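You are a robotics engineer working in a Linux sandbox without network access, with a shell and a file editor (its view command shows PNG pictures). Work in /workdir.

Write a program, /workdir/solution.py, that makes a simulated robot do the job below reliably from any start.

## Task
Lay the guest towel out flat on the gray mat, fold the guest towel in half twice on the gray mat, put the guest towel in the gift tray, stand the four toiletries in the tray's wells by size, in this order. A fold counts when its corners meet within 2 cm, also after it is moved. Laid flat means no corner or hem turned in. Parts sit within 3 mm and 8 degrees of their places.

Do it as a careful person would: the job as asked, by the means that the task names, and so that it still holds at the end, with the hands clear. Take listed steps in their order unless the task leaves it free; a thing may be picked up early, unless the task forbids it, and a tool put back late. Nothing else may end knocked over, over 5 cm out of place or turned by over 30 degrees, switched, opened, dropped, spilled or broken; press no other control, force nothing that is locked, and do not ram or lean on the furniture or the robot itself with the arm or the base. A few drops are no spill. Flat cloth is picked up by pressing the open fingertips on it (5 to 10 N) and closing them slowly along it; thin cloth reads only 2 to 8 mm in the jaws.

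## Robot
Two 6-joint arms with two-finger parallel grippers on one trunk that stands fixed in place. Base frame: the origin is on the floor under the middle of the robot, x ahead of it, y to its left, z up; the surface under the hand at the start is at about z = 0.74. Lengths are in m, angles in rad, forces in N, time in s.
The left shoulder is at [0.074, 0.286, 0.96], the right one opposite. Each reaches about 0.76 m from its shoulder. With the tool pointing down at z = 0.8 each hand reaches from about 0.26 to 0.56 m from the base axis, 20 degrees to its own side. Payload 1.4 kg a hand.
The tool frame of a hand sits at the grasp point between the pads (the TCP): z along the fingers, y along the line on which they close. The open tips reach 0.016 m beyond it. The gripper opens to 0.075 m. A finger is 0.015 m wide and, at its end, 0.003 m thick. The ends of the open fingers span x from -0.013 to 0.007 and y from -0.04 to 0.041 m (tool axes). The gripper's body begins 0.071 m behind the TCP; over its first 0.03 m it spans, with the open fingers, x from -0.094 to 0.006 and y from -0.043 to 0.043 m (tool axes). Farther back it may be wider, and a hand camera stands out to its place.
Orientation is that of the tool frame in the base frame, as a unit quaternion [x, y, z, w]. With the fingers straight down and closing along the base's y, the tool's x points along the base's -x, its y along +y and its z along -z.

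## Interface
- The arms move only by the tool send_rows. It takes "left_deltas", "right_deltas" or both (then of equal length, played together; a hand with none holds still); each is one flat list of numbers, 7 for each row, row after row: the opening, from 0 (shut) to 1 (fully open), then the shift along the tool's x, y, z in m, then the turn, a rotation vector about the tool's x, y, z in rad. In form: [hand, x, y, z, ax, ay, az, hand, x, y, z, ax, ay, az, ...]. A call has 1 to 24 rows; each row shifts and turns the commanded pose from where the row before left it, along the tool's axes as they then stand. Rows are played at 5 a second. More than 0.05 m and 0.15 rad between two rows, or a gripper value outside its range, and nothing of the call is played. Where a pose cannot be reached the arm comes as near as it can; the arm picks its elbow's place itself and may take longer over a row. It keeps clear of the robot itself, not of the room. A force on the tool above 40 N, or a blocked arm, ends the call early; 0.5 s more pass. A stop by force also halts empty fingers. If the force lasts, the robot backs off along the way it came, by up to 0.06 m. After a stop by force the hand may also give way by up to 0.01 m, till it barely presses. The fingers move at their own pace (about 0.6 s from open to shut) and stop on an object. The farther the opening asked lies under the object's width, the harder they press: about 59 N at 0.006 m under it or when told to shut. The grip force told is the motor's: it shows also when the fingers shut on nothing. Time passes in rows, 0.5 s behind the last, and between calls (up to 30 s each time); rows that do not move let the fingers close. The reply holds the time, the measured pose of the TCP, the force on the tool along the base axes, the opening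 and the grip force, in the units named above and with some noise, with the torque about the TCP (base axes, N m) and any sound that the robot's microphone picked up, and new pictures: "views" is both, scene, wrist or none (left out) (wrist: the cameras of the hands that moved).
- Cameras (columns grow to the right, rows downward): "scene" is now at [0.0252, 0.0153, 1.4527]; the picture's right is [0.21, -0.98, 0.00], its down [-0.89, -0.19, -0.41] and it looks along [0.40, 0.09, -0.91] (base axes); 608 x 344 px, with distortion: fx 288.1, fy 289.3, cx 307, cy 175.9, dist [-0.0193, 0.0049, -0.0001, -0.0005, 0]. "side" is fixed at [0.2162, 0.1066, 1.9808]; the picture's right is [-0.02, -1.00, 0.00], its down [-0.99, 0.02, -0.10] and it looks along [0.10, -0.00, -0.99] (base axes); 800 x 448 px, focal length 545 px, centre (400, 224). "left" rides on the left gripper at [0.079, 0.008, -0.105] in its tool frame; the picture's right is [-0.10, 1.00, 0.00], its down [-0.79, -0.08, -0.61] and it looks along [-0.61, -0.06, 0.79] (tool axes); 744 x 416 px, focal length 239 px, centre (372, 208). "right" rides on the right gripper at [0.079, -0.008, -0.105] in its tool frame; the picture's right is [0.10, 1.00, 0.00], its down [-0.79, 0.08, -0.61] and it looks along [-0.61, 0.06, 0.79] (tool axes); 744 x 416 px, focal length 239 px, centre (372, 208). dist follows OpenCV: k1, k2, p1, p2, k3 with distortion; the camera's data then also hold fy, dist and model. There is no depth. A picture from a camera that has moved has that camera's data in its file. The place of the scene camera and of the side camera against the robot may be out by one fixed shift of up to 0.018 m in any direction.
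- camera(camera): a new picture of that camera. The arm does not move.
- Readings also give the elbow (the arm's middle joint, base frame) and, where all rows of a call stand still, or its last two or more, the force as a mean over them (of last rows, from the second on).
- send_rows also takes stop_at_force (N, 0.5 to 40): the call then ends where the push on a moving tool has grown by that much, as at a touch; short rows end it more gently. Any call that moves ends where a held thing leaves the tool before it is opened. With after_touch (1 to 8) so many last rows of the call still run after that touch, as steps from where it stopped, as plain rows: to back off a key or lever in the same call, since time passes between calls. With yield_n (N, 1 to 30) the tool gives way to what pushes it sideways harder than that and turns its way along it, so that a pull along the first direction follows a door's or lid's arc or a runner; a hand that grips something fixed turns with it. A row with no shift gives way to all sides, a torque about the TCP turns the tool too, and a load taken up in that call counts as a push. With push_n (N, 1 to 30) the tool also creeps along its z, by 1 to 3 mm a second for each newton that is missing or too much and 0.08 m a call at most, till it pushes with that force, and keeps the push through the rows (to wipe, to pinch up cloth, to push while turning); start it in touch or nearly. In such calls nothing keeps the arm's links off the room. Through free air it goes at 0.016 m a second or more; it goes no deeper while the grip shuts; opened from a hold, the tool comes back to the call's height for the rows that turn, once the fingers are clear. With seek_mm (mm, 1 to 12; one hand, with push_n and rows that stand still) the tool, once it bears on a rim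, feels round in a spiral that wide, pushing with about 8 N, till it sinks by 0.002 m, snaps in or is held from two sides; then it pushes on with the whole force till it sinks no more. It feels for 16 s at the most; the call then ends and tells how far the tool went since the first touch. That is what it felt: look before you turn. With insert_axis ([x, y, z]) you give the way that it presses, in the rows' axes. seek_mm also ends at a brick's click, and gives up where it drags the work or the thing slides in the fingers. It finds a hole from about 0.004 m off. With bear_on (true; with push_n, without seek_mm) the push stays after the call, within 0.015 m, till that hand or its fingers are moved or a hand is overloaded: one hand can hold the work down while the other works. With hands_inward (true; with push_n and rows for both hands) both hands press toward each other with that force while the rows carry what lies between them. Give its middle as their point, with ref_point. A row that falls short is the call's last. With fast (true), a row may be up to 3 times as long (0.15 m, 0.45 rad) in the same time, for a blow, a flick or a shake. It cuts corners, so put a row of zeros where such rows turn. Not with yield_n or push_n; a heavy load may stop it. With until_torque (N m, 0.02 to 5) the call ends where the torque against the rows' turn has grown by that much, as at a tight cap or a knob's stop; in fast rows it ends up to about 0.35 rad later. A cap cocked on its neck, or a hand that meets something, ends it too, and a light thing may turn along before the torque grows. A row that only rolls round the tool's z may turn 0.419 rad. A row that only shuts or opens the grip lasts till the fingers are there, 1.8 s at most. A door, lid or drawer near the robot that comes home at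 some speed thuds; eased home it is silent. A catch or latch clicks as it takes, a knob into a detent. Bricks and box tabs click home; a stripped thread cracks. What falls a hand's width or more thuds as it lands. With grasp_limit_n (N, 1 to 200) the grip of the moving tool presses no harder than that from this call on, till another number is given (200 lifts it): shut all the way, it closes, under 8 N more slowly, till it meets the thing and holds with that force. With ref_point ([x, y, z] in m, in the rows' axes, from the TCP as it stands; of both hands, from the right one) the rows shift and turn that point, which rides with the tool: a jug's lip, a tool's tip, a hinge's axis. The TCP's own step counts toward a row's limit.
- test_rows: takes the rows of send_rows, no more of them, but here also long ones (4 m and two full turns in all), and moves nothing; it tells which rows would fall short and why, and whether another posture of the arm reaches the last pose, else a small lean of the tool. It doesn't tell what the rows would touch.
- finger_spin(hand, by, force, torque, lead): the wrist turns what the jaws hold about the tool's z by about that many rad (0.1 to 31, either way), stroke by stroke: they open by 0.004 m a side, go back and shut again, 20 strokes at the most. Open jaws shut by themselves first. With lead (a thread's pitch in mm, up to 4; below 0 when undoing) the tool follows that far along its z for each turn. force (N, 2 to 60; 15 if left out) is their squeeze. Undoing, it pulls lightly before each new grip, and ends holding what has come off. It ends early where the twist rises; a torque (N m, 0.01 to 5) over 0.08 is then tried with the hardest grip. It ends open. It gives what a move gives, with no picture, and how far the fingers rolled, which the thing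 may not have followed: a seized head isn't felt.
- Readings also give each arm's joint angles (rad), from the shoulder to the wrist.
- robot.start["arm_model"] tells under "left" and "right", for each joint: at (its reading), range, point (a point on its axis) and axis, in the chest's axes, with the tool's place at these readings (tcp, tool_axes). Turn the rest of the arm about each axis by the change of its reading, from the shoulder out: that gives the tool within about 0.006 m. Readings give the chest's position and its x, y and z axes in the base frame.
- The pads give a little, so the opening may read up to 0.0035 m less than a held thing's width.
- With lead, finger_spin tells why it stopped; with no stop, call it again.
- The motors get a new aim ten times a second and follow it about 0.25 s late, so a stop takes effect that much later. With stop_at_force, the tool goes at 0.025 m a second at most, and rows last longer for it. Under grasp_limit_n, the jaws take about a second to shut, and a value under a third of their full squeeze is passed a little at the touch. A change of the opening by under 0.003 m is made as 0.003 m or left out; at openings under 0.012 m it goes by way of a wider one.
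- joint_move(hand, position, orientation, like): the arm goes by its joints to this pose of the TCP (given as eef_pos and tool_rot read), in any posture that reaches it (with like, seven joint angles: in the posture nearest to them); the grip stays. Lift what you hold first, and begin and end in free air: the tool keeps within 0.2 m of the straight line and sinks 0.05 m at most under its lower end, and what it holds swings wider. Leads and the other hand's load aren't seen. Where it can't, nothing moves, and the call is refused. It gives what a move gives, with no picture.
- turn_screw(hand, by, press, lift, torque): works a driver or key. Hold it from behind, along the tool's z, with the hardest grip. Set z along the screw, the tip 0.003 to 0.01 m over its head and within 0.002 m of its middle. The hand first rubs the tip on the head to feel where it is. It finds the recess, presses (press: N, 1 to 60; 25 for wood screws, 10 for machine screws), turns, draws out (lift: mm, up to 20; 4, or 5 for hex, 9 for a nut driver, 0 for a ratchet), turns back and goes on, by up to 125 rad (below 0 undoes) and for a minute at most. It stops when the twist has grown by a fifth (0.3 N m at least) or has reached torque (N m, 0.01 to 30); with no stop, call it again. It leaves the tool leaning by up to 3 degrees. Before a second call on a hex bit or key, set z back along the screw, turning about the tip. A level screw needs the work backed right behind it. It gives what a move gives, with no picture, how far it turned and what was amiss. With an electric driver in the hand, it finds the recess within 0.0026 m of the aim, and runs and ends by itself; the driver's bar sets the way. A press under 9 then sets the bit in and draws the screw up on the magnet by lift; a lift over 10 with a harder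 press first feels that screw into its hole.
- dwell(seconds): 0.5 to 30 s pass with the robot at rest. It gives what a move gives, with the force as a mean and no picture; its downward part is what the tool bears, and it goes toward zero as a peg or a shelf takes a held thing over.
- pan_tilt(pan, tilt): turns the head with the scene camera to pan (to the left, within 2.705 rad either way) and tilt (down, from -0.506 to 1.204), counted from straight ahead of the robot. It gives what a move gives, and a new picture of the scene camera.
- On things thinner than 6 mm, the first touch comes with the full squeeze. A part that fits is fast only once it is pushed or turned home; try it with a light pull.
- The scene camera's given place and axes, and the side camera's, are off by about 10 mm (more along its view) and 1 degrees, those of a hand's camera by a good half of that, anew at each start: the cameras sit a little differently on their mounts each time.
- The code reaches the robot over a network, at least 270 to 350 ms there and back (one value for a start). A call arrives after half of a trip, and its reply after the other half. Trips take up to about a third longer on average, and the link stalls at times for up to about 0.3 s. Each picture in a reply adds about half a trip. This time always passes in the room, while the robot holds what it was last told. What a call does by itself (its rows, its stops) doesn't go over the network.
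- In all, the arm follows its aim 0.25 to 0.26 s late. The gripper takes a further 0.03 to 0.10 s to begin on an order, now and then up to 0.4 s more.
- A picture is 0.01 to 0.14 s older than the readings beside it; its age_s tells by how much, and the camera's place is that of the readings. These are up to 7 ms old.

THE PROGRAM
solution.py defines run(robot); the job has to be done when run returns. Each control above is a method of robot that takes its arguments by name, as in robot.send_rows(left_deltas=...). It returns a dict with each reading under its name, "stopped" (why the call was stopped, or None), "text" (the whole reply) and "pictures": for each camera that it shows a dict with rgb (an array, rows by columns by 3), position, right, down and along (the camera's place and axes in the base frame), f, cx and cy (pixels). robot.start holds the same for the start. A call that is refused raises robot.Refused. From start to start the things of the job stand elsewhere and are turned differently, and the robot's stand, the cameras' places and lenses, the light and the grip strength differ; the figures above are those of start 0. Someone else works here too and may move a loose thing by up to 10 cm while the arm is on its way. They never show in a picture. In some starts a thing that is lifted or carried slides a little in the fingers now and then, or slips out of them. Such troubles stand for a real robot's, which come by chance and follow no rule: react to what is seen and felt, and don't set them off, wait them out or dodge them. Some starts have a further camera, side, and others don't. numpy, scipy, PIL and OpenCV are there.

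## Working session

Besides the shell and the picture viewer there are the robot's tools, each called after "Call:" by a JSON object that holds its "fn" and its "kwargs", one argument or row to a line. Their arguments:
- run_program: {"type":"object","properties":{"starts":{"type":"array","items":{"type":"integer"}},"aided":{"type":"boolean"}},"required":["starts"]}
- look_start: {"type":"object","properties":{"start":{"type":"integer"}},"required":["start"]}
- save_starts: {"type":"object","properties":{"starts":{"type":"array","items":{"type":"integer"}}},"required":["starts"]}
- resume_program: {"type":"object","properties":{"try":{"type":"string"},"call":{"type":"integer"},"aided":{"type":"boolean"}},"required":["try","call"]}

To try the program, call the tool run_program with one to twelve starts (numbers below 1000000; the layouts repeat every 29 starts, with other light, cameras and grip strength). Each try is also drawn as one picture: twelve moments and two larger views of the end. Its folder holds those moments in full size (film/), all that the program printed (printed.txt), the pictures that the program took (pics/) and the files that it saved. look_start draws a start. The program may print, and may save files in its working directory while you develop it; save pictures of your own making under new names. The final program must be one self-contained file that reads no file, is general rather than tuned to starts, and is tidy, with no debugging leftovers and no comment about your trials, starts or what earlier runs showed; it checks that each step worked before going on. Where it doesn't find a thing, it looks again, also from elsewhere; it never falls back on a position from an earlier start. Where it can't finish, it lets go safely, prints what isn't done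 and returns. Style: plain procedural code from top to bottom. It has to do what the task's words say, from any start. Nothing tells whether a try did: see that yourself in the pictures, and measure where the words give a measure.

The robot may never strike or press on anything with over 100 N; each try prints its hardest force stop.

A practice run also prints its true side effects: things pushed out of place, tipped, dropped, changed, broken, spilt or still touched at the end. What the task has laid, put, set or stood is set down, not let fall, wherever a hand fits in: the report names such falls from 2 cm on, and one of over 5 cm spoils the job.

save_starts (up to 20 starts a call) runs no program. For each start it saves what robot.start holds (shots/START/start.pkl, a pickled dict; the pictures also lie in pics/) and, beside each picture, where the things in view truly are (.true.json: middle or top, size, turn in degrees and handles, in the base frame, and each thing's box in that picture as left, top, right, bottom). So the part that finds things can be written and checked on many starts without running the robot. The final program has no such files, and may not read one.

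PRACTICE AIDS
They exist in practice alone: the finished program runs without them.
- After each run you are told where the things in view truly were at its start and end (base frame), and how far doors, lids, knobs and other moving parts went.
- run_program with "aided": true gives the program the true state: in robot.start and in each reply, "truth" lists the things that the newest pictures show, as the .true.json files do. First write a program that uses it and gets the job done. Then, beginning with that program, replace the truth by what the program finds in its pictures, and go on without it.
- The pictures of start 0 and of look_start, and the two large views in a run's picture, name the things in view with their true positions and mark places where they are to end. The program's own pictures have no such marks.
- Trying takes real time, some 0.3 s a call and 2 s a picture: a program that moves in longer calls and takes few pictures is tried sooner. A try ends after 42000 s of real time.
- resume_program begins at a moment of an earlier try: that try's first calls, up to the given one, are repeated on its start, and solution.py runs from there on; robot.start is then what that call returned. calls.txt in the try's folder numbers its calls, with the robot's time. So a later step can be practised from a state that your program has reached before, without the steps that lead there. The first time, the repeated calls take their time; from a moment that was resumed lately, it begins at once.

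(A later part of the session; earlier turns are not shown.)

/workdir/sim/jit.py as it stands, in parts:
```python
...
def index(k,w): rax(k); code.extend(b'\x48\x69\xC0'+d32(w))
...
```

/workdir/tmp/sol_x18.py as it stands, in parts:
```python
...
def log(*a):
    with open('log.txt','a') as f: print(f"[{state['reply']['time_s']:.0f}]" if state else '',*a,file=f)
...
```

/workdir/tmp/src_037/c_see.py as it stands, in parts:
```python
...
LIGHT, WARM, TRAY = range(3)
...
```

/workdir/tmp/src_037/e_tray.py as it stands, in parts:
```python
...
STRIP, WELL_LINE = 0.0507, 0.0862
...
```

View /workdir/tmp/v1.png

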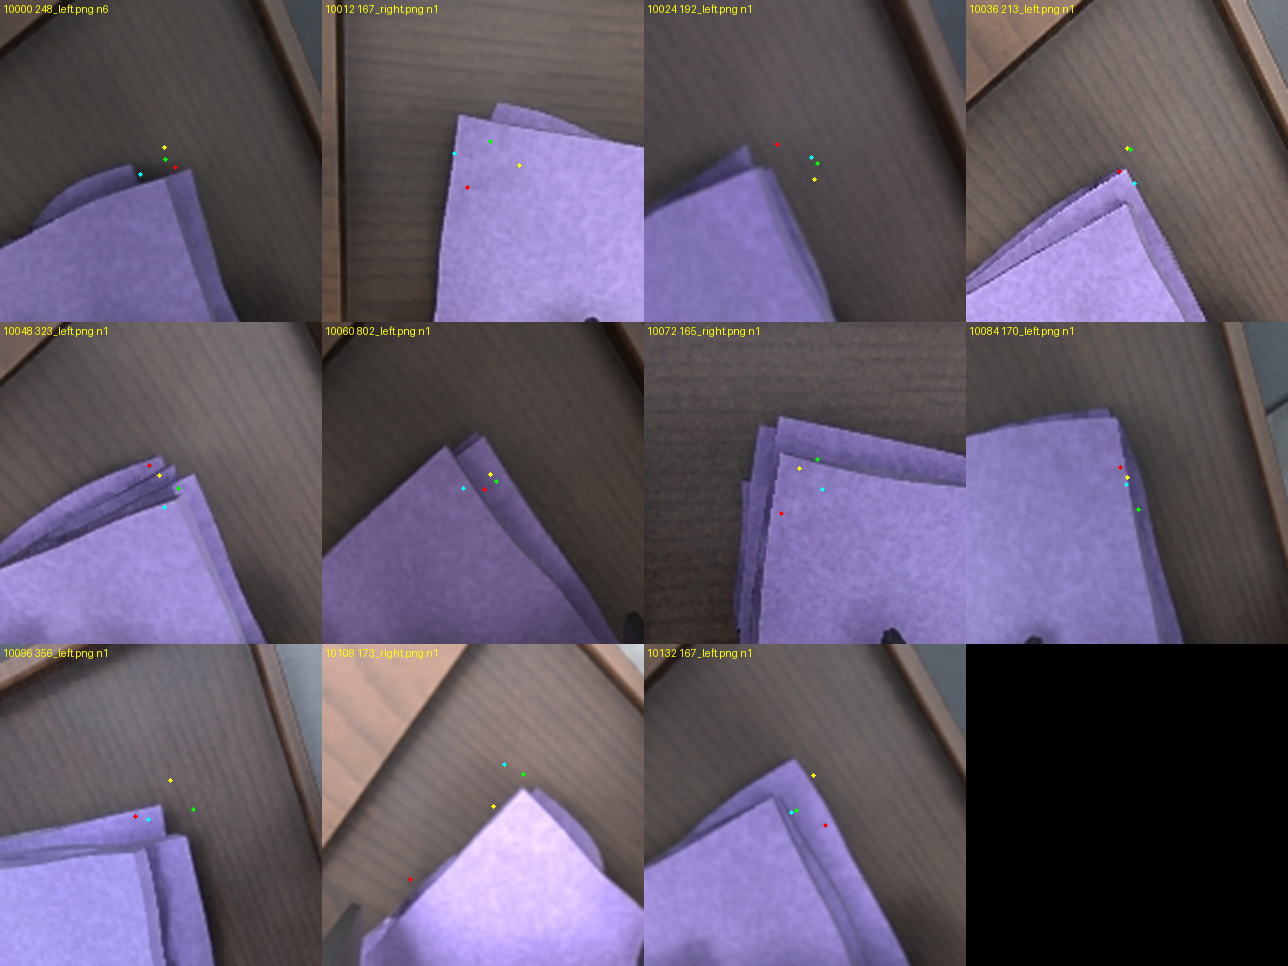

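```bash
cd /workdir; cat > tools/chain.py <<'E'
# true corner offsets (cm) per fold cycle. strip: top rel. bottom (al outward, ac outward) at L and R; packet: layers 2,3,4 rel. the bottom one
import re,glob,sys,numpy as np,pickle
def cycles(run):
  out=[]
  for d in sorted(glob.glob(f'/workdir/runs/{run}_start*')):
    try: L=[l for l in open(d+'/log.txt') if not l.startswith('  #')]
    except: continue
    cur=None; hd=None; last=None
    for l in L:
        m=re.match(r'\[(\d+)\] packet \[(.*?)\] \[(.*?)\]',l)
        if m: hd=float(m[2].split()[2]); half=np.array(m[3].split(),float)
        if '] FLAT' in l: cur=dict(start=d.split('start')[-1],run=run,t=int(l[1:l.index(']')]),strip=[],stacks=[],st={}); out.append(cur); continue
        if cur is None: continue
        m=re.match(r'\[(\d+)\] (fold1|fold2|after \w+) TOWEL (\[\[.*?\]\]) open \S+ top (\S+)',l)
        if m and not cur.get('over'):
            c=np.array(eval(m[3]))*100; a=np.array([np.cos(hd),np.sin(hd)]); M=np.array([a,[-a[1],a[0]]]).T
            if m[2]=='fold1':
                if 'fold2' in cur['st']: cur['over']=1; continue
                y=np.argsort(c[:,1]); R=y[:2][np.argsort(c[y[:2],2])]; Lf=y[2:][np.argsort(c[y[2:],2])]
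                if 'order' not in cur: cur['order']=[R[0],R[1],Lf[1],Lf[0]]
                c=c[cur['order']]; cur['R']=(c[1]-c[0])[:2]@M; cur['L']=(c[2]-c[3])[:2]@M*[-1,1]
            elif 'order' in cur:
                c=c[cur['order']]; k=m[2].replace('after ','')
                if k=='fold2' and k in cur['st']: k='again'
                if k in cur['st'] and k!='again': k+='2'
                cur['st'][k]=dict(o=(c[1:,:2]-c[0,:2])@M,z=c[:,2]-c[:,2].min(),span=np.linalg.norm(c[:,None,:2]-c[:,:2],axis=-1).max(),half=half,t=int(m[1]),c=c/100); last=k
        m=re.match(r'\[\d+\] STRIP (\S+) (\S+)',l)
        if m: cur['strip'].append((float(m[1]),float(m[2])))
        m=re.match(r'\[\d+\] (FOLD|TRAY) (\S+)',l)
        if m and last in cur['st']: cur['st'][last]['meas']=float(m[2])*100
        m=re.match(r'\[\d+\] carry (\w+) (\S+)',l)
        if m and 'carry' not in cur: cur['carry']=m[1][0]+m[2]
        m=re.match(r'\[\d+\] hanging (\S+)',l)
        if m and 'hang' not in cur: cur['hang']=float(m[1])*1000
        if 'STATE askew' in l or 'STATE anyhow' in l: cur['over']=1
  return out
f=lambda v:' '.join('%+.1f'%x for x in np.ravel(v))
if __name__=='__main__':
  for run in sys.argv[1:]:
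    for c in cycles(run):
        if 'R' not in c: continue
        print(c['start'],c['t'],'R',f(c['R']),'L',f(c['L']),'m',' '.join('%.0f/%.1f'%(w*1000,s*100) for w,s in c['strip']),c.get('carry',''),c.get('hang',''))
        for k,s in c['st'].items():
            if k in('fold2','stroke','slide','tray','nudge'): print('      %-6s al %s ac %s z%.1f span %.1f'%(k,f(s['o'][:,0]),f(s['o'][:,1]),s['z'].max(),s['span']),'m%.1f'%s['meas'] if 'meas' in s else '')
E
python tools/chain.py 036
```

```text
4524 234 R +0.1 +0.0 L -1.7 +1.7 m 126/0.5 129/2.4  
4524 418 R -0.2 +0.8 L -0.7 +0.5 m 124/0.4 127/1.0 l1 14.9
      fold2  al -0.2 +0.1 -0.9 ac +0.8 +0.5 +0.4 z2.7 span 0.9 m0.7
      tray   al +0.5 +0.9 +0.6 ac +1.0 +0.8 +0.9 z2.2 span 1.2 
      nudge  al +0.6 +0.9 +0.6 ac +1.1 +0.9 +1.0 z2.1 span 1.3 m0.4
4554 173 R -0.2 +1.3 L -1.9 -0.0 m 129/0.4 124/2.0  
4554 598 R -0.4 +0.0 L -1.4 +0.5 m 129/0.3 123/1.7 l1 18.4
      fold2  al -0.3 -0.3 -1.3 ac +0.0 -0.2 -0.9 z3.0 span 1.6 m1.7
      tray   al +0.8 +1.5 +1.4 ac +0.0 -0.1 -0.2 z3.5 span 1.5 
      nudge  al +1.5 +1.4 +1.1 ac -0.1 -0.3 -0.3 z2.7 span 1.5 m0.6
4585 315 R -0.1 +0.5 L -0.9 +0.2 m 127/0.3 122/0.8 l1 13.700000000000001
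      fold2  al +0.1 +0.2 -1.1 ac +0.5 -0.4 -0.8 z3.1 span 1.7 m1.5
      tray   al +0.8 +0.6 -0.1 ac +0.8 +0.5 +0.7 z2.1 span 1.1 
      nudge  al +1.1 +1.0 +0.4 ac +1.0 +0.7 +0.8 z2.1 span 1.5 m1.0
4615 161 R -1.0 -0.1 L -1.9 -0.2 m 141/5.5  
4615 364 R -0.1 -0.4 L -0.7 +0.2 m 126/0.4 123/0.8 l-1 
      fold2  al -0.1 +0.3 -1.0 ac -0.3 +1.3 +0.6 z2.3 span 1.6 m1.4
      slide  al +0.1 +0.5 -0.9 ac -0.5 +1.1 +0.3 z2.2 span 1.7 
4615 665 R -0.8 -0.9 L -1.0 -0.8 m 124/1.1 118/1.2 l-1 
      fold2  al -0.6 -0.4 -1.3 ac -0.6 -1.1 -0.4 z3.1 span 1.3 m1.7
      slide  al -0.3 -0.1 -0.9 ac -0.9 -1.2 -1.0 z3.0 span 1.3 
4615 1042 R -0.5 -1.3 L -0.8 -0.4 m 126/1.1 132/0.8 l-1 
      fold2  al -0.2 +0.2 -0.8 ac -1.2 -1.2 -0.2 z1.9 span 1.5 m0.8
      slide  al -0.1 +0.4 -0.6 ac -1.4 -1.6 -0.6 z1.8 span 1.6 
      stroke al +1.2 +1.2 -0.1 ac -2.4 -2.1 -1.0 z1.8 span 2.7 m2.4
4615 1421 R -1.4 -0.3 L -0.5 -0.9 m 126/1.1 130/0.6 l-1 13.4
      fold2  al -1.3 +0.3 -1.0 ac -0.3 -1.9 -1.1 z2.1 span 2.2 m1.6
      slide  al -1.1 +0.6 -0.7 ac -0.6 -2.2 -1.4 z2.1 span 2.4 
      tray   al +0.1 +1.5 +0.1 ac +0.3 -1.0 +0.7 z3.6 span 2.2 
      nudge  al +0.3 +1.9 +0.6 ac +0.2 -1.2 +0.5 z3.3 span 2.3 m2.6
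4650 174 R -0.7 -0.6 L -1.6 -0.4 m 128/0.7 129/1.5 l-1 
      fold2  al -0.7 -1.6 -1.5 ac -0.6 +0.2 +1.3 z0.9 span 2.0 m2.1
      stroke al -0.7 -1.5 -0.7 ac -0.5 +0.6 +1.7 z0.8 span 2.2 m1.9
      slide  al -0.6 -1.4 -0.7 ac -0.7 +0.4 +1.4 z0.9 span 2.1 
4650 610 R -0.7 +0.9 L -0.4 -0.6 m 125/1.4 129/0.5  
      fold2  al -0.7 +0.2 -2.0 ac +0.9 +0.1 +0.5 z3.3 span 2.2 m3.3
      stroke al -2.0 -1.3 -1.3 ac +0.5 -0.6 -0.9 z5.5 span 2.1 m4.5
4650 1368 R -0.7 +0.3 L -1.3 -0.9 m 130/0.9 126/1.4 l-1 
      fold2  al -0.5 -0.2 -1.4 ac +0.5 -0.1 +0.8 z2.5 span 1.6 m1.6
      slide  al -0.5 -0.2 -1.3 ac +0.4 -0.2 +0.5 z2.5 span 1.3 
4682 161 R -0.4 -0.7 L -1.0 -0.6 m 128/0.5 124/0.9  
      fold2  al -0.2 +0.5 -3.8 ac -0.7 -3.2 -1.1 z3.5 span 4.7 minf
4682 774 R -0.2 -1.0 L -0.8 +0.3 m 124/0.8 128/0.7 l1 16.0
      fold2  al -0.1 +0.1 -1.2 ac -0.7 -0.9 -1.1 z3.4 span 1.6 m1.9
      tray   al +0.4 +0.7 -0.2 ac -0.3 -0.8 -0.2 z1.8 span 1.1 m0.6
4713 302 R -0.3 -0.5 L -1.9 +0.3 m 119/0.5 126/2.2  
4713 840 R -0.4 +0.1 L -1.3 +0.1 m 122/0.2 126/1.2 l1 11.9
      fold2  al -0.3 -0.9 -1.7 ac +0.1 -0.1 +0.3 z2.2 span 1.7 m2.0
      stroke al -0.1 +0.4 -0.4 ac -0.0 -0.4 -0.4 z3.6 span 0.8 m1.5
      slide  al +0.1 -0.1 -0.7 ac +0.0 -0.0 +0.3 z2.2 span 0.9 
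4713 1624 R -0.1 +0.2 L -0.8 -1.1 m 128/0.4 127/1.2 l1 14.6
      fold2  al -0.1 +0.4 -0.7 ac +0.2 -0.4 +0.3 z2.5 span 1.3 m0.7
      tray   al +0.7 +0.8 +0.4 ac +0.9 +0.3 +1.7 z1.3 span 1.7 
      nudge  al +0.7 +0.8 +0.3 ac +0.9 +0.4 +1.8 z1.3 span 1.8 m0.3
4743 121 R -0.2 -0.4 L -1.3 -0.0 m 123/0.2 124/1.2 l-1 
      fold2  al +0.0 +0.7 -0.6 ac -0.2 -0.4 -0.0 z1.8 span 1.4 m1.4
      slide  al -0.1 +0.7 -0.6 ac -0.1 -0.5 -0.1 z1.8 span 1.4 
4776 205 R -0.4 -0.4 L -0.6 -0.8 m 127/0.3 123/0.6  
      fold2  al -0.3 +1.0 -0.9 ac -0.3 -1.9 -0.6 z1.7 span 2.3 m2.2
      stroke al -0.3 +0.9 -0.8 ac -0.3 -1.9 -0.6 z1.6 span 2.1 m2.2
4809 139 R -1.2 -0.5 L -1.4 -0.1 m 126/0.8 126/1.5 l1 19.3
      fold2  al -0.8 -1.2 -1.2 ac -0.5 -0.6 +0.0 z1.8 span 1.3 m1.2
      tray   al -0.1 -0.6 -0.9 ac -0.7 -0.6 +0.4 z1.7 span 1.4 m1.1
4839 182 R -0.5 -1.1 L -1.3 -1.2 m 130/1.0 125/1.2  
      fold2  al -0.3 +0.2 -1.5 ac -1.1 -0.3 -0.5 z3.0 span 1.6 m2.3
      stroke al -1.2 -0.4 -0.2 ac +0.2 -0.2 +1.2 z2.7 span 1.4 
4839 468 R -0.4 +0.2 L -1.0 +0.1 m 125/0.6 125/1.1 l-1 17.6
      fold2  al -0.2 +0.1 -0.9 ac +0.3 +0.6 +0.3 z2.4 span 1.0 m1.0
      slide  al -0.1 +0.1 -1.0 ac +0.1 +0.4 +0.0 z2.2 span 1.1 
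      tray   al +1.1 +1.1 +0.6 ac +0.0 +0.4 +0.5 z2.0 span 1.2 m0.5
4871 169 R -1.6 +1.2 L -1.3 -0.2 m 125/inf  
4871 384 R -0.6 +0.9 L -1.2 -0.2 m 126/1.2 131/1.1  
      fold2  al -0.5 +0.8 -0.8 ac +0.8 -0.9 -0.5 z2.8 span 2.1 m2.1
      stroke al -0.5 +0.7 -0.5 ac +0.8 -0.9 -0.5 z2.4 span 2.1 m2.1
4871 987 R -1.4 +0.0 L -1.6 -0.7 m 127/1.3 126/1.5 l-1 
      fold2  al -1.4 -0.4 -1.1 ac -0.0 -0.7 +0.4 z1.8 span 1.4 m1.1
      slide  al -1.4 -0.3 -1.0 ac -0.0 -1.0 +0.0 z1.8 span 1.5 
4871 1301 R -0.8 -0.6 L -0.9 -0.4 m 117/1.0 128/0.8 l-1 
      fold2  al -0.6 -0.0 -1.2 ac +0.2 -0.3 +0.5 z3.0 span 1.4 m1.5
      slide  al -0.3 +0.3 -0.7 ac -0.0 -0.6 +0.1 z2.1 span 1.3 
4871 1763 R -1.0 -0.4 L -1.4 +0.2 m 125/0.9 124/1.3 l-1 
      fold2  al -0.8 +0.0 -1.2 ac -0.4 -1.2 -1.4 z3.0 span 1.9 m1.9
      stroke al -0.9 -0.1 -0.9 ac -0.3 -1.3 -1.3 z2.6 span 1.6 m1.8
      slide  al -0.8 +0.0 -0.7 ac -0.6 -1.6 -1.7 z2.5 span 1.8 
```

```bash
cd /workdir; grep -h '\] lies' runs/036_start*/log.txt | cut -c1-110; cat > tmp/mc.py <<'E'
import sys,numpy as np
sys.path.insert(0,'tools'); import chain
np.set_printoptions(precision=2,suppress=True,linewidth=150)
C=[c for r in('035','036') for c in chain.cycles(r)]
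D=[]
for c in C:
    s=c['st']; a=s.get('slide',s.get('stroke',s.get('fold2')))
    if a and 'tray' in s and c.get('hang',0)>=12.5: D.append((s['tray']['o']-a['o']).T.ravel()); print(c['run'],c['start'],c['carry'],c['hang'],D[-1],'span %.1f'%s['tray']['span'])
D=np.array(D); print(len(D),D.mean(0),D.std(0))
C6=chain.cycles('036'); RL=np.array([[*c['R'],*c['L']] for c in C6 if 'R' in c]); print('RL',RL.mean(0),RL.std(0))
F=np.array([[*c['st']['fold2']['o'][2],*(c['st']['fold2']['o'][1]-c['st']['fold2']['o'][2]-c['L']),*(c['st']['fold2']['o'][0]-c['R'])] for c in C6 if 'fold2' in c['st'] and c['st']['fold2']['span']<3]); print('T,d34,d12',F.mean(0),F.std(0))
np.savez('tmp/mc.npz',D=D,RL=RL,F=F)
E
python tmp/mc.py
```

```text
[586] lies [-0.0182  0.0071] -0.19253939902194794 [0.0111 0.038 ] [ 0.0133 -0.0158]
[601] lies [-0.0126  0.0078] -0.1371875931354687 [0.0111 0.036 ] [ 0.0153 -0.0078]
[758] lies [-0.0138  0.0075] -0.10443419669517695 [0.0147 0.0445] [ 0.0194 -0.0044]
[774] lies [-0.0105  0.0067] -0.10809804056485284 [0.0147 0.0347] [ 0.0187 -0.0026]
[488] lies [-0.0157  0.0066] -0.24473237898767763 [0.0072 0.0349] [ 0.0096 -0.0133]
[504] lies [-0.0118  0.008 ] -0.20504249031390032 [0.006  0.0317] [ 0.01   -0.0113]
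[1605] lies [-0.0125  0.0184] -0.2028163034996533 [ 0.0007 -0.0081] [0.0102 0.0351]
[1620] lies [-0.0088  0.0175] -0.24454164619457863 [ 0.0011 -0.0064] [0.0079 0.0291]
[939] lies [-0.0111  0.0021] -0.15877823775264588 [0.003  0.0289] [ 0.019  -0.0013]
[1796] lies [-0.0106  0.0074] -0.16905655032798528 [0.0075 0.03  ] [ 0.0123 -0.0101]
[1812] lies [-0.0107  0.0065] -0.18449955569908205 [0.0055 0.03  ] [ 0.0123 -0.0101]
[305] lies [-0.0091  0.0099] -0.14746425086392279 [0.0058 0.0261] [ 0.0081 -0.0021]
[655] lies [-0.0129  0.0044] -0.09899218827578027 [0.002  0.0392] [ 0.0162 -0.003 ]
035 4178 l1 15.299999999999999 [0.27 0.33 0.56 1.07 1.   1.81] span 1.9
035 4178 l1 16.8 [ 1.    1.33  3.38 -0.03  0.06  0.56] span 2.2
035 4210 l1 13.799999999999999 [ 1.26  0.86  1.36 -0.53  0.16  0.77] span 2.2
035 4210 l1 17.7 [0.89 0.36 0.06 0.15 0.09 0.67] span 1.5
035 4301 l1 17.5 [1.1  0.6  1.2  0.11 0.33 0.49] span 1.4
035 4396 l1 16.6 [ 0.44  0.43  1.14 -0.07  0.04  1.22] span 1.6
035 4427 l1 16.400000000000002 [0.89 0.47 0.79 0.6  0.64 1.23] span 1.2
035 4459 l1 17.5 [0.81 0.35 0.82 0.34 0.35 1.16] span 1.7
035 4489 l1 16.2 [0.55 0.27 1.14 0.63 0.73 1.4 ] span 1.9
036 4524 l1 14.9 [0.67 0.83 1.43 0.15 0.34 0.49] span 1.2
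036 4554 l1 18.4 [1.1  1.83 2.7  0.02 0.06 0.67] span 1.5
036 4585 l1 13.700000000000001 [0.74 0.48 0.99 0.32 0.91 1.48] span 1.1
036 4615 l-1 13.4 [1.13 0.9  0.83 0.87 1.2  2.11] span 2.2
036 4682 l1 16.0 [0.53 0.59 1.02 0.45 0.07 0.88] span 1.1
036 4713 l1 14.6 [0.78 0.41 1.09 0.68 0.73 1.39] span 1.7
036 4809 l1 19.3 [ 0.62  0.52  0.26 -0.19  0.02  0.39] span 1.4
036 4839 l-1 17.6 [ 1.21  1.07  1.61 -0.05  0.06  0.49] span 1.2
17 [0.82 0.68 1.2  0.27 0.4  1.01] [0.28 0.4  0.78 0.4  0.38 0.5 ]
RL [-0.58 -0.1  -1.17 -0.2 ] [0.44 0.67 0.42 0.61]
T,d34,d12 [-1.13 -0.1   2.16 -0.05  0.13  0.09] [0.33 0.69 0.4  0.46 0.12 0.18]
```

```bash
cd /workdir; ls; ls src tools; wc -l src/*.py; ls -d tries/* 2>/dev/null | tail -5
```

```text
__pycache__
pics
runs
shots
sim
solution.py
src
start0
tmp
tools
src:
a_base.py
b_move.py
c_see.py
d_survey.py
dev.py
e_tray.py
f_hand.py
g_towel.py
h_cloth.py
i_fold.py
j_things.py
k_wells.py
l_main.py
old
x10.py
x11.py
x12.py
x13.py
x14.py
x15.py
x16.py
x17.py
x18.py
x19.py
x2.py
x20.py
x21.py
x22.py
x3.py
x4.py
x5.py
x6.py
x7.py
x8.py
x9.py
xp.py

tools:
ac2.py
acts.py
all1.py
build.sh
c2.py
c4.py
cc.py
chain.py
cl.py
cr.py
cs.py
d4.py
deltas.py
dg.py
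dg2.py
ends.py
env.py
ep.py
ep2.py
ev.py
f1.py
f2.py
f2b.py
f2old.py
f3.py
fake.py
fake_resume.py
fl.py
gr.py
hz.py
inc.py
injaw.py
kin.py
lay.py
lg.py
lib0.py
lk.py
looks.py
montage.py
obl.py
ops.py
ov.py
peeks.py
pf.py
pinches.py
pk.py
plan.py
pool.py
pr.py
pv.py
rd.py
servo.py
steps.py
strip.py
sub.py
summ.py
tp.py
tp2.py
tp3.py
tr.py
undef.py
viz.py
wr.py
wt.py
   140 src/a_base.py
   121 src/b_move.py
   229 src/c_see.py
   147 src/d_survey.py
    76 src/dev.py
    87 src/e_tray.py
   155 src/f_hand.py
   214 src/g_towel.py
   657 src/h_cloth.py
   252 src/i_fold.py
   139 src/j_things.py
   342 src/k_wells.py
   190 src/l_main.py
    80 src/x10.py
    23 src/x11.py
    65 src/x12.py
    52 src/x13.py
    49 src/x14.py
    58 src/x15.py
   100 src/x16.py
    36 src/x17.py
    28 src/x18.py
    40 src/x19.py
   107 src/x2.py
    28 src/x20.py
    28 src/x21.py
    20 src/x22.py
    63 src/x3.py
    69 src/x4.py
    21 src/x5.py
    33 src/x6.py
    37 src/x7.py
    13 src/x8.py
    25 src/x9.py
    25 src/xp.py
  3749 total
```

```bash
cd /workdir; cat src/a_base.py src/b_move.py src/l_main.py
```

```text
import re
import time

import numpy as np
import cv2
from scipy import ndimage
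from scipy.spatial import cKDTree
from scipy.spatial.transform import Rotation

HANDS = ("left", "right")
SIDE = {"left": 1.0, "right": -1.0}
UP = np.array([0.0, 0.0, 1.0])
JAW = 0.075
TIP = 0.016
TABLE = 0.74

state = {}


def unit(v):
    v = np.asarray(v, float)
    return v / np.maximum(np.linalg.norm(v, axis=-1, keepdims=True), 1e-12)


def length(v):
    return np.linalg.norm(v, axis=-1)


def turn(vector):
    return cv2.Rodrigues(np.asarray(vector, float))[0]


def turn_vector(matrix):
    return Rotation.from_matrix(matrix).as_rotvec()


def wrap(angle, period=2 * np.pi):
    return (angle + period / 2) % period - period / 2


def heading(v):
    return float(np.arctan2(v[1], v[0]))


def ray(angle):
    return np.stack([np.cos(angle), np.sin(angle)], -1)


def left_of(v):
    return np.asarray(v)[..., 1::-1] * [-1, 1]


def at(xy, z):
    xy = np.asarray(xy, float)[..., :2]
    return np.concatenate([xy, np.zeros_like(xy[..., :1]) + np.asarray(z)[..., None]], -1)


# ---------------------------------------------------------------- the arms

LOW = np.array([-2.58, -1.535, 0.035, -1.535, 0.035, -2.059])
HIGH = np.array([3.02, 2.059, 3.054, 1.535, 3.106, 2.059])
UPPER_ARM, FOREARM, CROOK = 0.264, np.hypot(0.245, 0.06), np.arctan2(0.06, 0.245)
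WRIST = np.array([-0.044, 0.0, -0.1664])


def arm_base(hand):
    return np.array([0.06, 0.3 * SIDE[hand]])


def bearing(hand, p):
    return heading(np.asarray(p)[:2] - arm_base(hand))


def tool_axes(yaw, tilt=0.0, toward=0.0):
    """Fingers down, turned by yaw, then leaned so that they point toward a heading."""
    lean = turn(np.array([np.sin(toward), -np.cos(toward), 0.0]) * tilt)
    return lean @ turn(UP * yaw) @ np.diag([-1.0, 1.0, -1.0])


def joint_angles(hand, p, R):
    """Joint angles for tool poses (any leading shape), and the arm's spare length."""
    wrist = p + R @ WRIST
    d = wrist[..., :2] - arm_base(hand)
    azimuth = np.arctan2(d[..., 1], d[..., 0])
    out = at(ray(azimuth), 0.0)
    across = at(left_of(out), 0.0)
    z = R[..., 2]
    pitch = np.arctan2((z * out).sum(-1), z[..., 2]) % (2 * np.pi)
    hinge = out * np.cos(pitch)[..., None] - UP * np.sin(pitch)[..., None]
    swing = np.arcsin(np.clip((z * across).sum(-1), -1, 1))
    roll = np.arctan2(-(hinge * R[..., 1]).sum(-1), (hinge * R[..., 0]).sum(-1))
    r = length(d) - 0.02 - 0.074 * np.sin(pitch)
    h = wrist[..., 2] - 0.96 - 0.074 * np.cos(pitch)
    span = np.hypot(r, h)
    bend = np.arccos(np.clip((span ** 2 - UPPER_ARM ** 2 - FOREARM ** 2) / (2 * UPPER_ARM * FOREARM), -1, 1))
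    shoulder = np.arctan2(r, h) - np.arctan2(FOREARM * np.sin(bend), UPPER_ARM + FOREARM * np.cos(bend))
    elbow = bend + CROOK
    s = SIDE[hand]
    q = np.stack([-s * azimuth, shoulder, elbow, pitch - shoulder - elbow, np.pi / 2 + s * swing, -s * roll], -1)
    return q, UPPER_ARM + FOREARM - span


def reach_margin(hand, p, R):
    """How far inside its limits the arm is at these poses, in rad; below zero is out of reach."""
    q, spare = joint_angles(hand, p - state["error"][hand][7:10], R)
    q -= state["error"][hand][:6] * [-SIDE[hand], 1, 1, 1, -SIDE[hand], -SIDE[hand]]
    return np.minimum(np.minimum(q - LOW, HIGH - q).min(-1), spare * 10)


def joint_lines(hand, p, R):
    """Each joint's axis, a point on it, and the lever at which the hand's weight bends it."""
    q = joint_angles(hand, p, R)[0]
    out = at(ray(-SIDE[hand] * q[0]), 0.0)
    across = at(left_of(out), 0.0)
    pitches = np.array([np.pi / 2, q[1], q[1] + q[2] - CROOK, q[1:4].sum(), q[1:4].sum() + np.pi / 2])
    links = np.outer(np.sin(pitches), out) + np.outer(np.cos(pitches), UP)
    points = at(arm_base(hand), 0.96) + np.cumsum(links * [[0.02], [UPPER_ARM], [FOREARM], [0.074], [0]], 0)
    points = np.vstack([at(arm_base(hand), 0.96), points])
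    levers = (points[5] + 0.05 * R[:, 2] - points) @ out * [0, 1, 1, 1, 0, 0]
    return [UP, across, across, across, links[4], R[:, 2]], points, levers


def true_pose(hand, p, R, error=None, lines=None):
    """Where the tool really is at a reading; error holds six joint offsets, a sag and a shift."""
    error = state["error"][hand] if error is None else error
    axes, points, levers = lines or joint_lines(hand, p, R)
    for k in range(5, -1, -1):
        bent = turn(axes[k] * (error[k] + error[6] * levers[k]))
        p, R = points[k] + bent @ (p - points[k]), bent @ R
    return p + error[7:10], R


def reading_for(hand, p, R):
    """The reading at which the tool really is at this pose."""
    read_p, read_R = p, R
    for _ in range(4):
        got_p, got_R = true_pose(hand, read_p, read_R)
        read_p, read_R = read_p + p - got_p, turn(turn_vector(R @ got_R.T)) @ read_R
    return read_p, read_R


# ---------------------------------------------------------------- moving

def reading(hand, reply=None):
    reply = reply or state["reply"]
    return np.array(reply[hand + "_eef_pos"]), Rotation.from_quat(reply[hand + "_tool_rot"]).as_matrix()


def measured(hand):
    return true_pose(hand, *reading(hand))


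def fingertip(hand):
    p, R = measured(hand)
    return p + R[:, 2] * TIP


def grip_width(hand):
    return state["reply"][hand + "_grip_width"]


def begin(robot):
    state.clear()
    state.update(robot=robot, reply=robot.start, head=np.zeros(6), cast={}, solids={}, things={}, berth=0.0, fetches=0, began=time.monotonic())
    state["error"] = {h: np.zeros(13) for h in HANDS}
    state["mount"] = {h: np.zeros(3) for h in HANDS}
    state["sent"] = {h: reading(h) for h in HANDS}
    state["aim"] = {h: reading(h) for h in HANDS}
    state["jaw"] = {h: min(grip_width(h), JAW) for h in HANDS}


def spent():
    """The share of its time that the job has used."""
    return max(state["reply"]["time_s"] / 6000, (time.monotonic() - state["began"]) / 36000)


def step(p=None, R=None, jaw=None, rows=1):
    """One leg of a path; what is left out stays as it was."""
    return p, R, jaw, rows


def move(paths, speed=0.045, views=None, **options):
    """Play paths of equally many legs, one for each hand that moves; speed is in m a row.

    Returns whether they were played to their end."""
    fast = speed > 0.045
    spin = 0.33 if fast else 0.125
    poses = {h: [(*state["aim"][h], state["jaw"][h])] for h in paths}
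    for legs in zip(*paths.values()):
        ends, count = {}, 1
        for hand, (p, R, jaw, rows) in zip(paths, legs):
            p0, R0, jaw0 = poses[hand][-1]
            shift = np.zeros(3) if p is None else np.asarray(p, float) - p0
            twist = np.zeros(3) if R is None else turn_vector(R0.T @ R)
            ends[hand] = shift, twist, 0.0 if jaw is None else jaw - jaw0
            count = max(count, rows, int(np.ceil(max(length(shift) / speed, length(twist) / spin) - 1e-6)))
        for hand, (shift, twist, widen) in ends.items():
            p0, R0, jaw0 = poses[hand][-1]
            poses[hand] += [(p0 + shift * t, R0 @ turn(twist * t), jaw0 + widen * t)
                            for t in np.arange(1, count + 1) / count]
    total, first, misses = len(next(iter(poses.values()))) - 1, 0, 0
    while first < total:
        last = min(first + 24, total)
        call, sent = dict(options), {}
        for hand, track in poses.items():
            rows, sent[hand] = [], [state["sent"][hand]]
            for before, (p, R, jaw) in zip(track[first:last], track[first + 1:last + 1]):
                p0, R0 = sent[hand][-1]
                still = length(p - before[0]) < 1e-9 and np.abs(R - before[1]).max() < 1e-9
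                p1, R1 = (p0, R0) if still else reading_for(hand, p, R)
                shift, twist = R0.T @ (p1 - p0), turn_vector(R0.T @ R1) * (not still)
                scale = 1 / max(1, length(shift) / (0.149 if fast else 0.0495), length(twist) / (0.44 if fast else 0.148))
                rows += [np.clip(jaw / JAW, 0, 1), *shift * scale, *twist * scale]
                sent[hand].append((p0 + R0 @ shift * scale, R0 @ turn(twist * scale)))
            call[hand + "_deltas"] = [float(v) for v in rows]
        if fast:
            call["fast"] = True
        if views and last == total:
            call["views"] = views
        reply = state["reply"] = state["robot"].send_rows(**call)
        short = {h: int(row) for h, row in re.findall(r"(left|right) hand out of reach.*?row (\d+)", reply["text"])}
        played = min(short.values(), default=last - first)
        for hand, track in poses.items():
            state["sent"][hand] = sent[hand][played]
            state["aim"][hand], state["jaw"][hand] = track[first + played][:2], track[first + played][2]
            p, R = reading(hand)
            astray = length(p - sent[hand][played][0]) > (0.05 if state["jaw"][hand] == 0 else 0.03)
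            if reply["stopped"] or hand in short or "push_n" in options or astray:
                row = np.argmin([length(q - p) + 0.1 * length(turn_vector(R.T @ Q)) - 1e-6 * k
                                 for k, (q, Q) in enumerate(sent[hand])])
                state["sent"][hand] = p, R if hand in short or reply["stopped"] else sent[hand][row][1]
                state["aim"][hand] = true_pose(hand, *state["sent"][hand])
                if reply["stopped"]:
                    state["jaw"][hand] = track[first + max(row, 1)][2]
        first, misses = first + max(played, 1), misses + bool(short)
        if reply["stopped"] or misses > 8:
            return False
    return all(length(state["aim"][h][0] - track[-1][0]) < 0.015 for h, track in poses.items()) or not short


def correct(goals, views=None, gain=1.0):
    """Aim the soft arms past their goals (position and axes) by what they miss.

    Each joint comes to rest from the same side every time, so that its friction repeats."""
    paths = {}
    for hand, (p, R) in goals.items():
        (now_p, now_R), (aim_p, aim_R) = measured(hand), state["aim"][hand]
        shift, twist = p - now_p, turn_vector(R @ now_R.T)
        aim_p = aim_p + shift * min(gain, 0.04 / max(length(shift), 1e-9))
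        aim_R = turn(twist * min(0.8 * gain, 0.15 / max(length(twist), 1e-9))) @ aim_R
        back = true_pose(hand, aim_p, aim_R, np.array([1, -1, -1, 1, -1, 1, 0, 0, 0, 0]) * 0.012)
        paths[hand] = [step(*back, rows=2), step(), step(aim_p, aim_R, rows=2), step(rows=3)]
    return move(paths, views=views)


def settle(goals, within=0.002, tries=2):
    for _ in range(tries):
        off = {h: (p, R) for h, (p, R) in goals.items()
               if length(p - measured(h)[0]) > within or length(turn_vector(R @ measured(h)[1].T)) > 0.025}
        if not off or not correct(off):
            break


# ---------------------------------------------------------------- the job

def look_around():
    """Learn how the robot stands, and where mat, tray, board and toiletries are; returns whether the mat and the tray showed."""
    if not any(survey() and state["tray"] is not None for _ in range(3)):
        return False
    note_tray(state["tray"])
    for view in other_views():
        board = find_board(view, state["tray"])
        if board is not None:
            state["solids"]["board"] = board, BOARD_HALF, 0.0, BOARD_TOP
            break
    return True


def folded_outline(size, facing, thick):
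    """The folded towel's rim, pose and half size, and whether it is a rectangle of about this size."""
    rim, _ = towel_outline(thick)
    pose, half = packet_pose(rim, facing)
    log("packet", pose, half, round(area(rim) / (4 * half.prod()), 2))
    return rim, pose, half, np.abs(half - size).max() < 0.016 and area(rim) > 3.3 * half.prod()


def stack_span(stack):
    """How far apart the corners that a look has shown lie; a top layer that isn't smooth may hide more."""
    return np.inf if stack is None or stack[1] < 0.8 else widest(stack[0])


def packet_stack(pose, half):
    return peek_at_stack(from_frame(half, pose), ray(pose[2] + np.array([0, np.pi / 2])), ground(pose[:2]) + 0.018)


def packet_home():
    """The pose at which the left hand opens the folded towel best."""
    place = state["place"]
    return np.append(from_frame([0.085, max(0.29 - place[1], -0.07)], place), place[2] - np.pi / 2)


def push_packet(pose, goal):
    if slide(pose[:2], goal[:2] - pose[:2], wrap(goal[2] - pose[2])):
        state["open"] = goal[2]; state["expect"] = goal


def fold_once(lies):
    """Lay the towel flat and fold it in half. Like the steps that follow, this returns how the towel then lies."""
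    take_stock(set())
    state["place"] = work_place()
    rim = lay_flat(lies)
    log("FLAT" if rim is not None else "NOT FLAT")
    return "anyhow" if rim is None else "halved" if first_fold(rim) else "unhandy"


def fold_again():
    """Push the strip to where the left hand folds it best, check its corners, and fold it a second time."""
    place = state["place"]
    for pushed in (False, True):
        rim, _, _, regular = folded_outline(STRIP_HALF, place[2] - np.pi / 2, 0.008)
        dev_strip()
        near_left, near_right, far_right, far_left = corners = corners_of(rim)
        state["corners"] = far_left
        if not regular:
            return "askew"
        spare = MAT[1] - 0.012 - in_frame(corners, state["mat"])[:, 1].max()
        leftward = np.clip(max(0.2 - far_right[1], 0.06 - room_around(corners).min()), 0, 0.12)
        shift = from_frame([np.clip(-in_frame(near_left, place)[0], -0.04, 0.03), min(leftward, spare)], place) - place[:2]
        if pushed or length(shift) < 0.025:
            break
        slide((near_left + far_left) / 2 + unit(far_right - far_left) * 0.06, shift)
    along = unit(far_right - far_left)
    for near, far, outward in ((near_right, far_right, along), (near_left, far_left, -along)) if spent() < 0.75 else ():
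        stack = peek_at_stack(far, np.array([left_of(along), outward]), MAT_TOP + 0.009)
        log("STRIP", round(length(far - near), 4), round(stack_span(stack), 4))
        if length(far - near) > 0.134 or stack is not None and stack_span(stack) > MEET:
            return "askew"
    state["open"] = heading(along)
    return "folded" if second_fold(rim) else "halved"


def check_fold():
    """See whether the corners meet on the mat; a top layer that falls short is first stroked out."""
    for stroked in (False, True):
        _, pose, half, regular = folded_outline(PACKET_HALF, state["open"], 0.016)
        tw("after stroke" if stroked else "fold2")
        state["corners"] = from_frame(half, pose)
        if not regular:
            return "halved"
        stack = packet_stack(pose, half)
        log("FOLD", round(stack_span(stack), 4), stack)
        if stack_span(stack) < MEET + 0.0005 or spent() > 0.75:
            return "ready"
        if stroked or stack_span(stack) > 0.04 or stack[0][0, 0] > stack[0][:, 0].max() - 0.012:
            break
        stroke("left", from_frame(half - [0.12, 0.028], pose), from_frame(half - [-0.005, 0.028], pose), 0.027)
    return "askew"


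def put_in_tray():
    """Carry the folded towel into the tray; where it lies awkwardly for that, it is first pushed and turned on the mat."""
    take_stock(set())
    for pushed in (False, True):
        rim, pose, half, regular = folded_outline(PACKET_HALF, state["open"], 0.016)
        if not regular:
            return "anyhow"
        if pushed: tw("after slide")
        options = landings(half, tray_poses(half), FLOOR)
        cost, hand, grip, end = plan_carry(pose, half, options)
        log("plan", round(cost, 2), round(options[0][0], 2))
        goal, better = (pose, cost) if pushed or cost < options[0][0] + 0.8 else handy_pose(pose, half, options)
        if better > cost - 0.4:
            break
        push_packet(pose, goal)
    state["expect"] = end["pose"]
    log("carry", hand, grip["side"], grip["turn"], end["turn"], end["cant"], end["slope"], end["pose"])
    if cost > 16 or not take({hand: grip}, rim, 10):
        return "folded"
    return "in the tray" if carry_packet(hand, grip, end) else "anyhow"


def check_in_tray():
    """See whether the towel lies within the tray's compartment with its corners together; if they aren't, take it out again."""
    for pushed in (False, True):
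        rim, pose, half, regular = folded_outline(PACKET_HALF, state["open"], 0.016)
        tw("after nudge" if pushed else "after tray")
        if not regular or ground(pose[:2]) < FLOOR:
            return "anyhow"
        local = in_frame(rim, state["tray"]) - COMPARTMENT
        low, high = np.percentile(local, [2, 98], axis=0)
        log("lies", in_frame(pose, state["expect"]), wrap(pose[2] - state["expect"][2]), low + COMPARTMENT_HALF, COMPARTMENT_HALF - high)
        out = np.maximum(high, -low) > COMPARTMENT_HALF + 0.004
        if pushed or not out.any():
            break
        slide(pose[:2], from_frame(-out.astype(float) * (low + high) / 2, state["tray"]) - state["tray"][:2])
    stack = packet_stack(pose, half)
    log("TRAY", round(stack_span(stack), 4), stack)
    if stack_span(stack) < MEET and state["whole"]:
        return "done"
    if spent() > 0.75:
        return "uneven"
    goals = [packet_home() + change for change in ([0, 0, 0], [0.04, 0, -np.pi / 2], [0.04, -0.06, -np.pi / 2])]
    goals = [goal for goal in goals if room_around(goal[:2]) > 0.11] or goals[:1]
    cost, hand, grip, end = plan_carry(pose, half, landings(half, goals, MAT_TOP))
    state["expect"] = end["pose"]
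    state["corners"] = from_frame(half, end["pose"])
    state["whole"] = False
    log("carry", hand, grip["side"], grip["turn"], end["turn"], end["cant"], end["slope"], end["pose"])
    if cost < 16 and not take({hand: grip}, rim, 10):
        return "in the tray"
    return "askew" if cost < 16 and carry_packet(hand, grip, end) else "anyhow"


def fold_towel():
    """Work the towel from step to step, going back where one hasn't worked; returns how it lies in the end."""
    steps = {"halved": fold_again, "folded": check_fold, "ready": put_in_tray, "in the tray": check_in_tray}
    lies, passed = "heaped", []
    while lies not in ("done", "uneven") and spent() < 1:
        if lies in steps and passed.count(lies) < 3:
            passed.append(lies)
            lies = steps[lies]()
        else:
            lies, passed = fold_once("askew" if lies in steps else lies), []
        log("STATE", lies)
        let_go()
    return lies


def do_job():
    """Do the steps in their order; returns what isn't done."""
    if not look_around():
        return "the mat or the tray wasn't found, so nothing is done"
    state["berth"] = 0.015
    lies = fold_towel()
    if lies not in ("done", "uneven"):
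        return "the towel isn't folded and in the tray, and the toiletries aren't in their wells"
    state["berth"], state["solids"]["towel"] = 0.0, None
    note_tray(state["tray"])
    undone = [f"the {name} isn't in its well" for name in stand_toiletries()]
    return ", ".join(["the folded towel's corners don't meet"] * (lies == "uneven") + undone)


def run(robot):
    begin(robot)
    try:
        undone = do_job()
    except (robot.Refused, LookupError) as trouble:
        undone = f"the job was given up ({trouble})"
    let_go()
    park(HANDS)
    print("Not done: " + undone if undone else "Done.")
```

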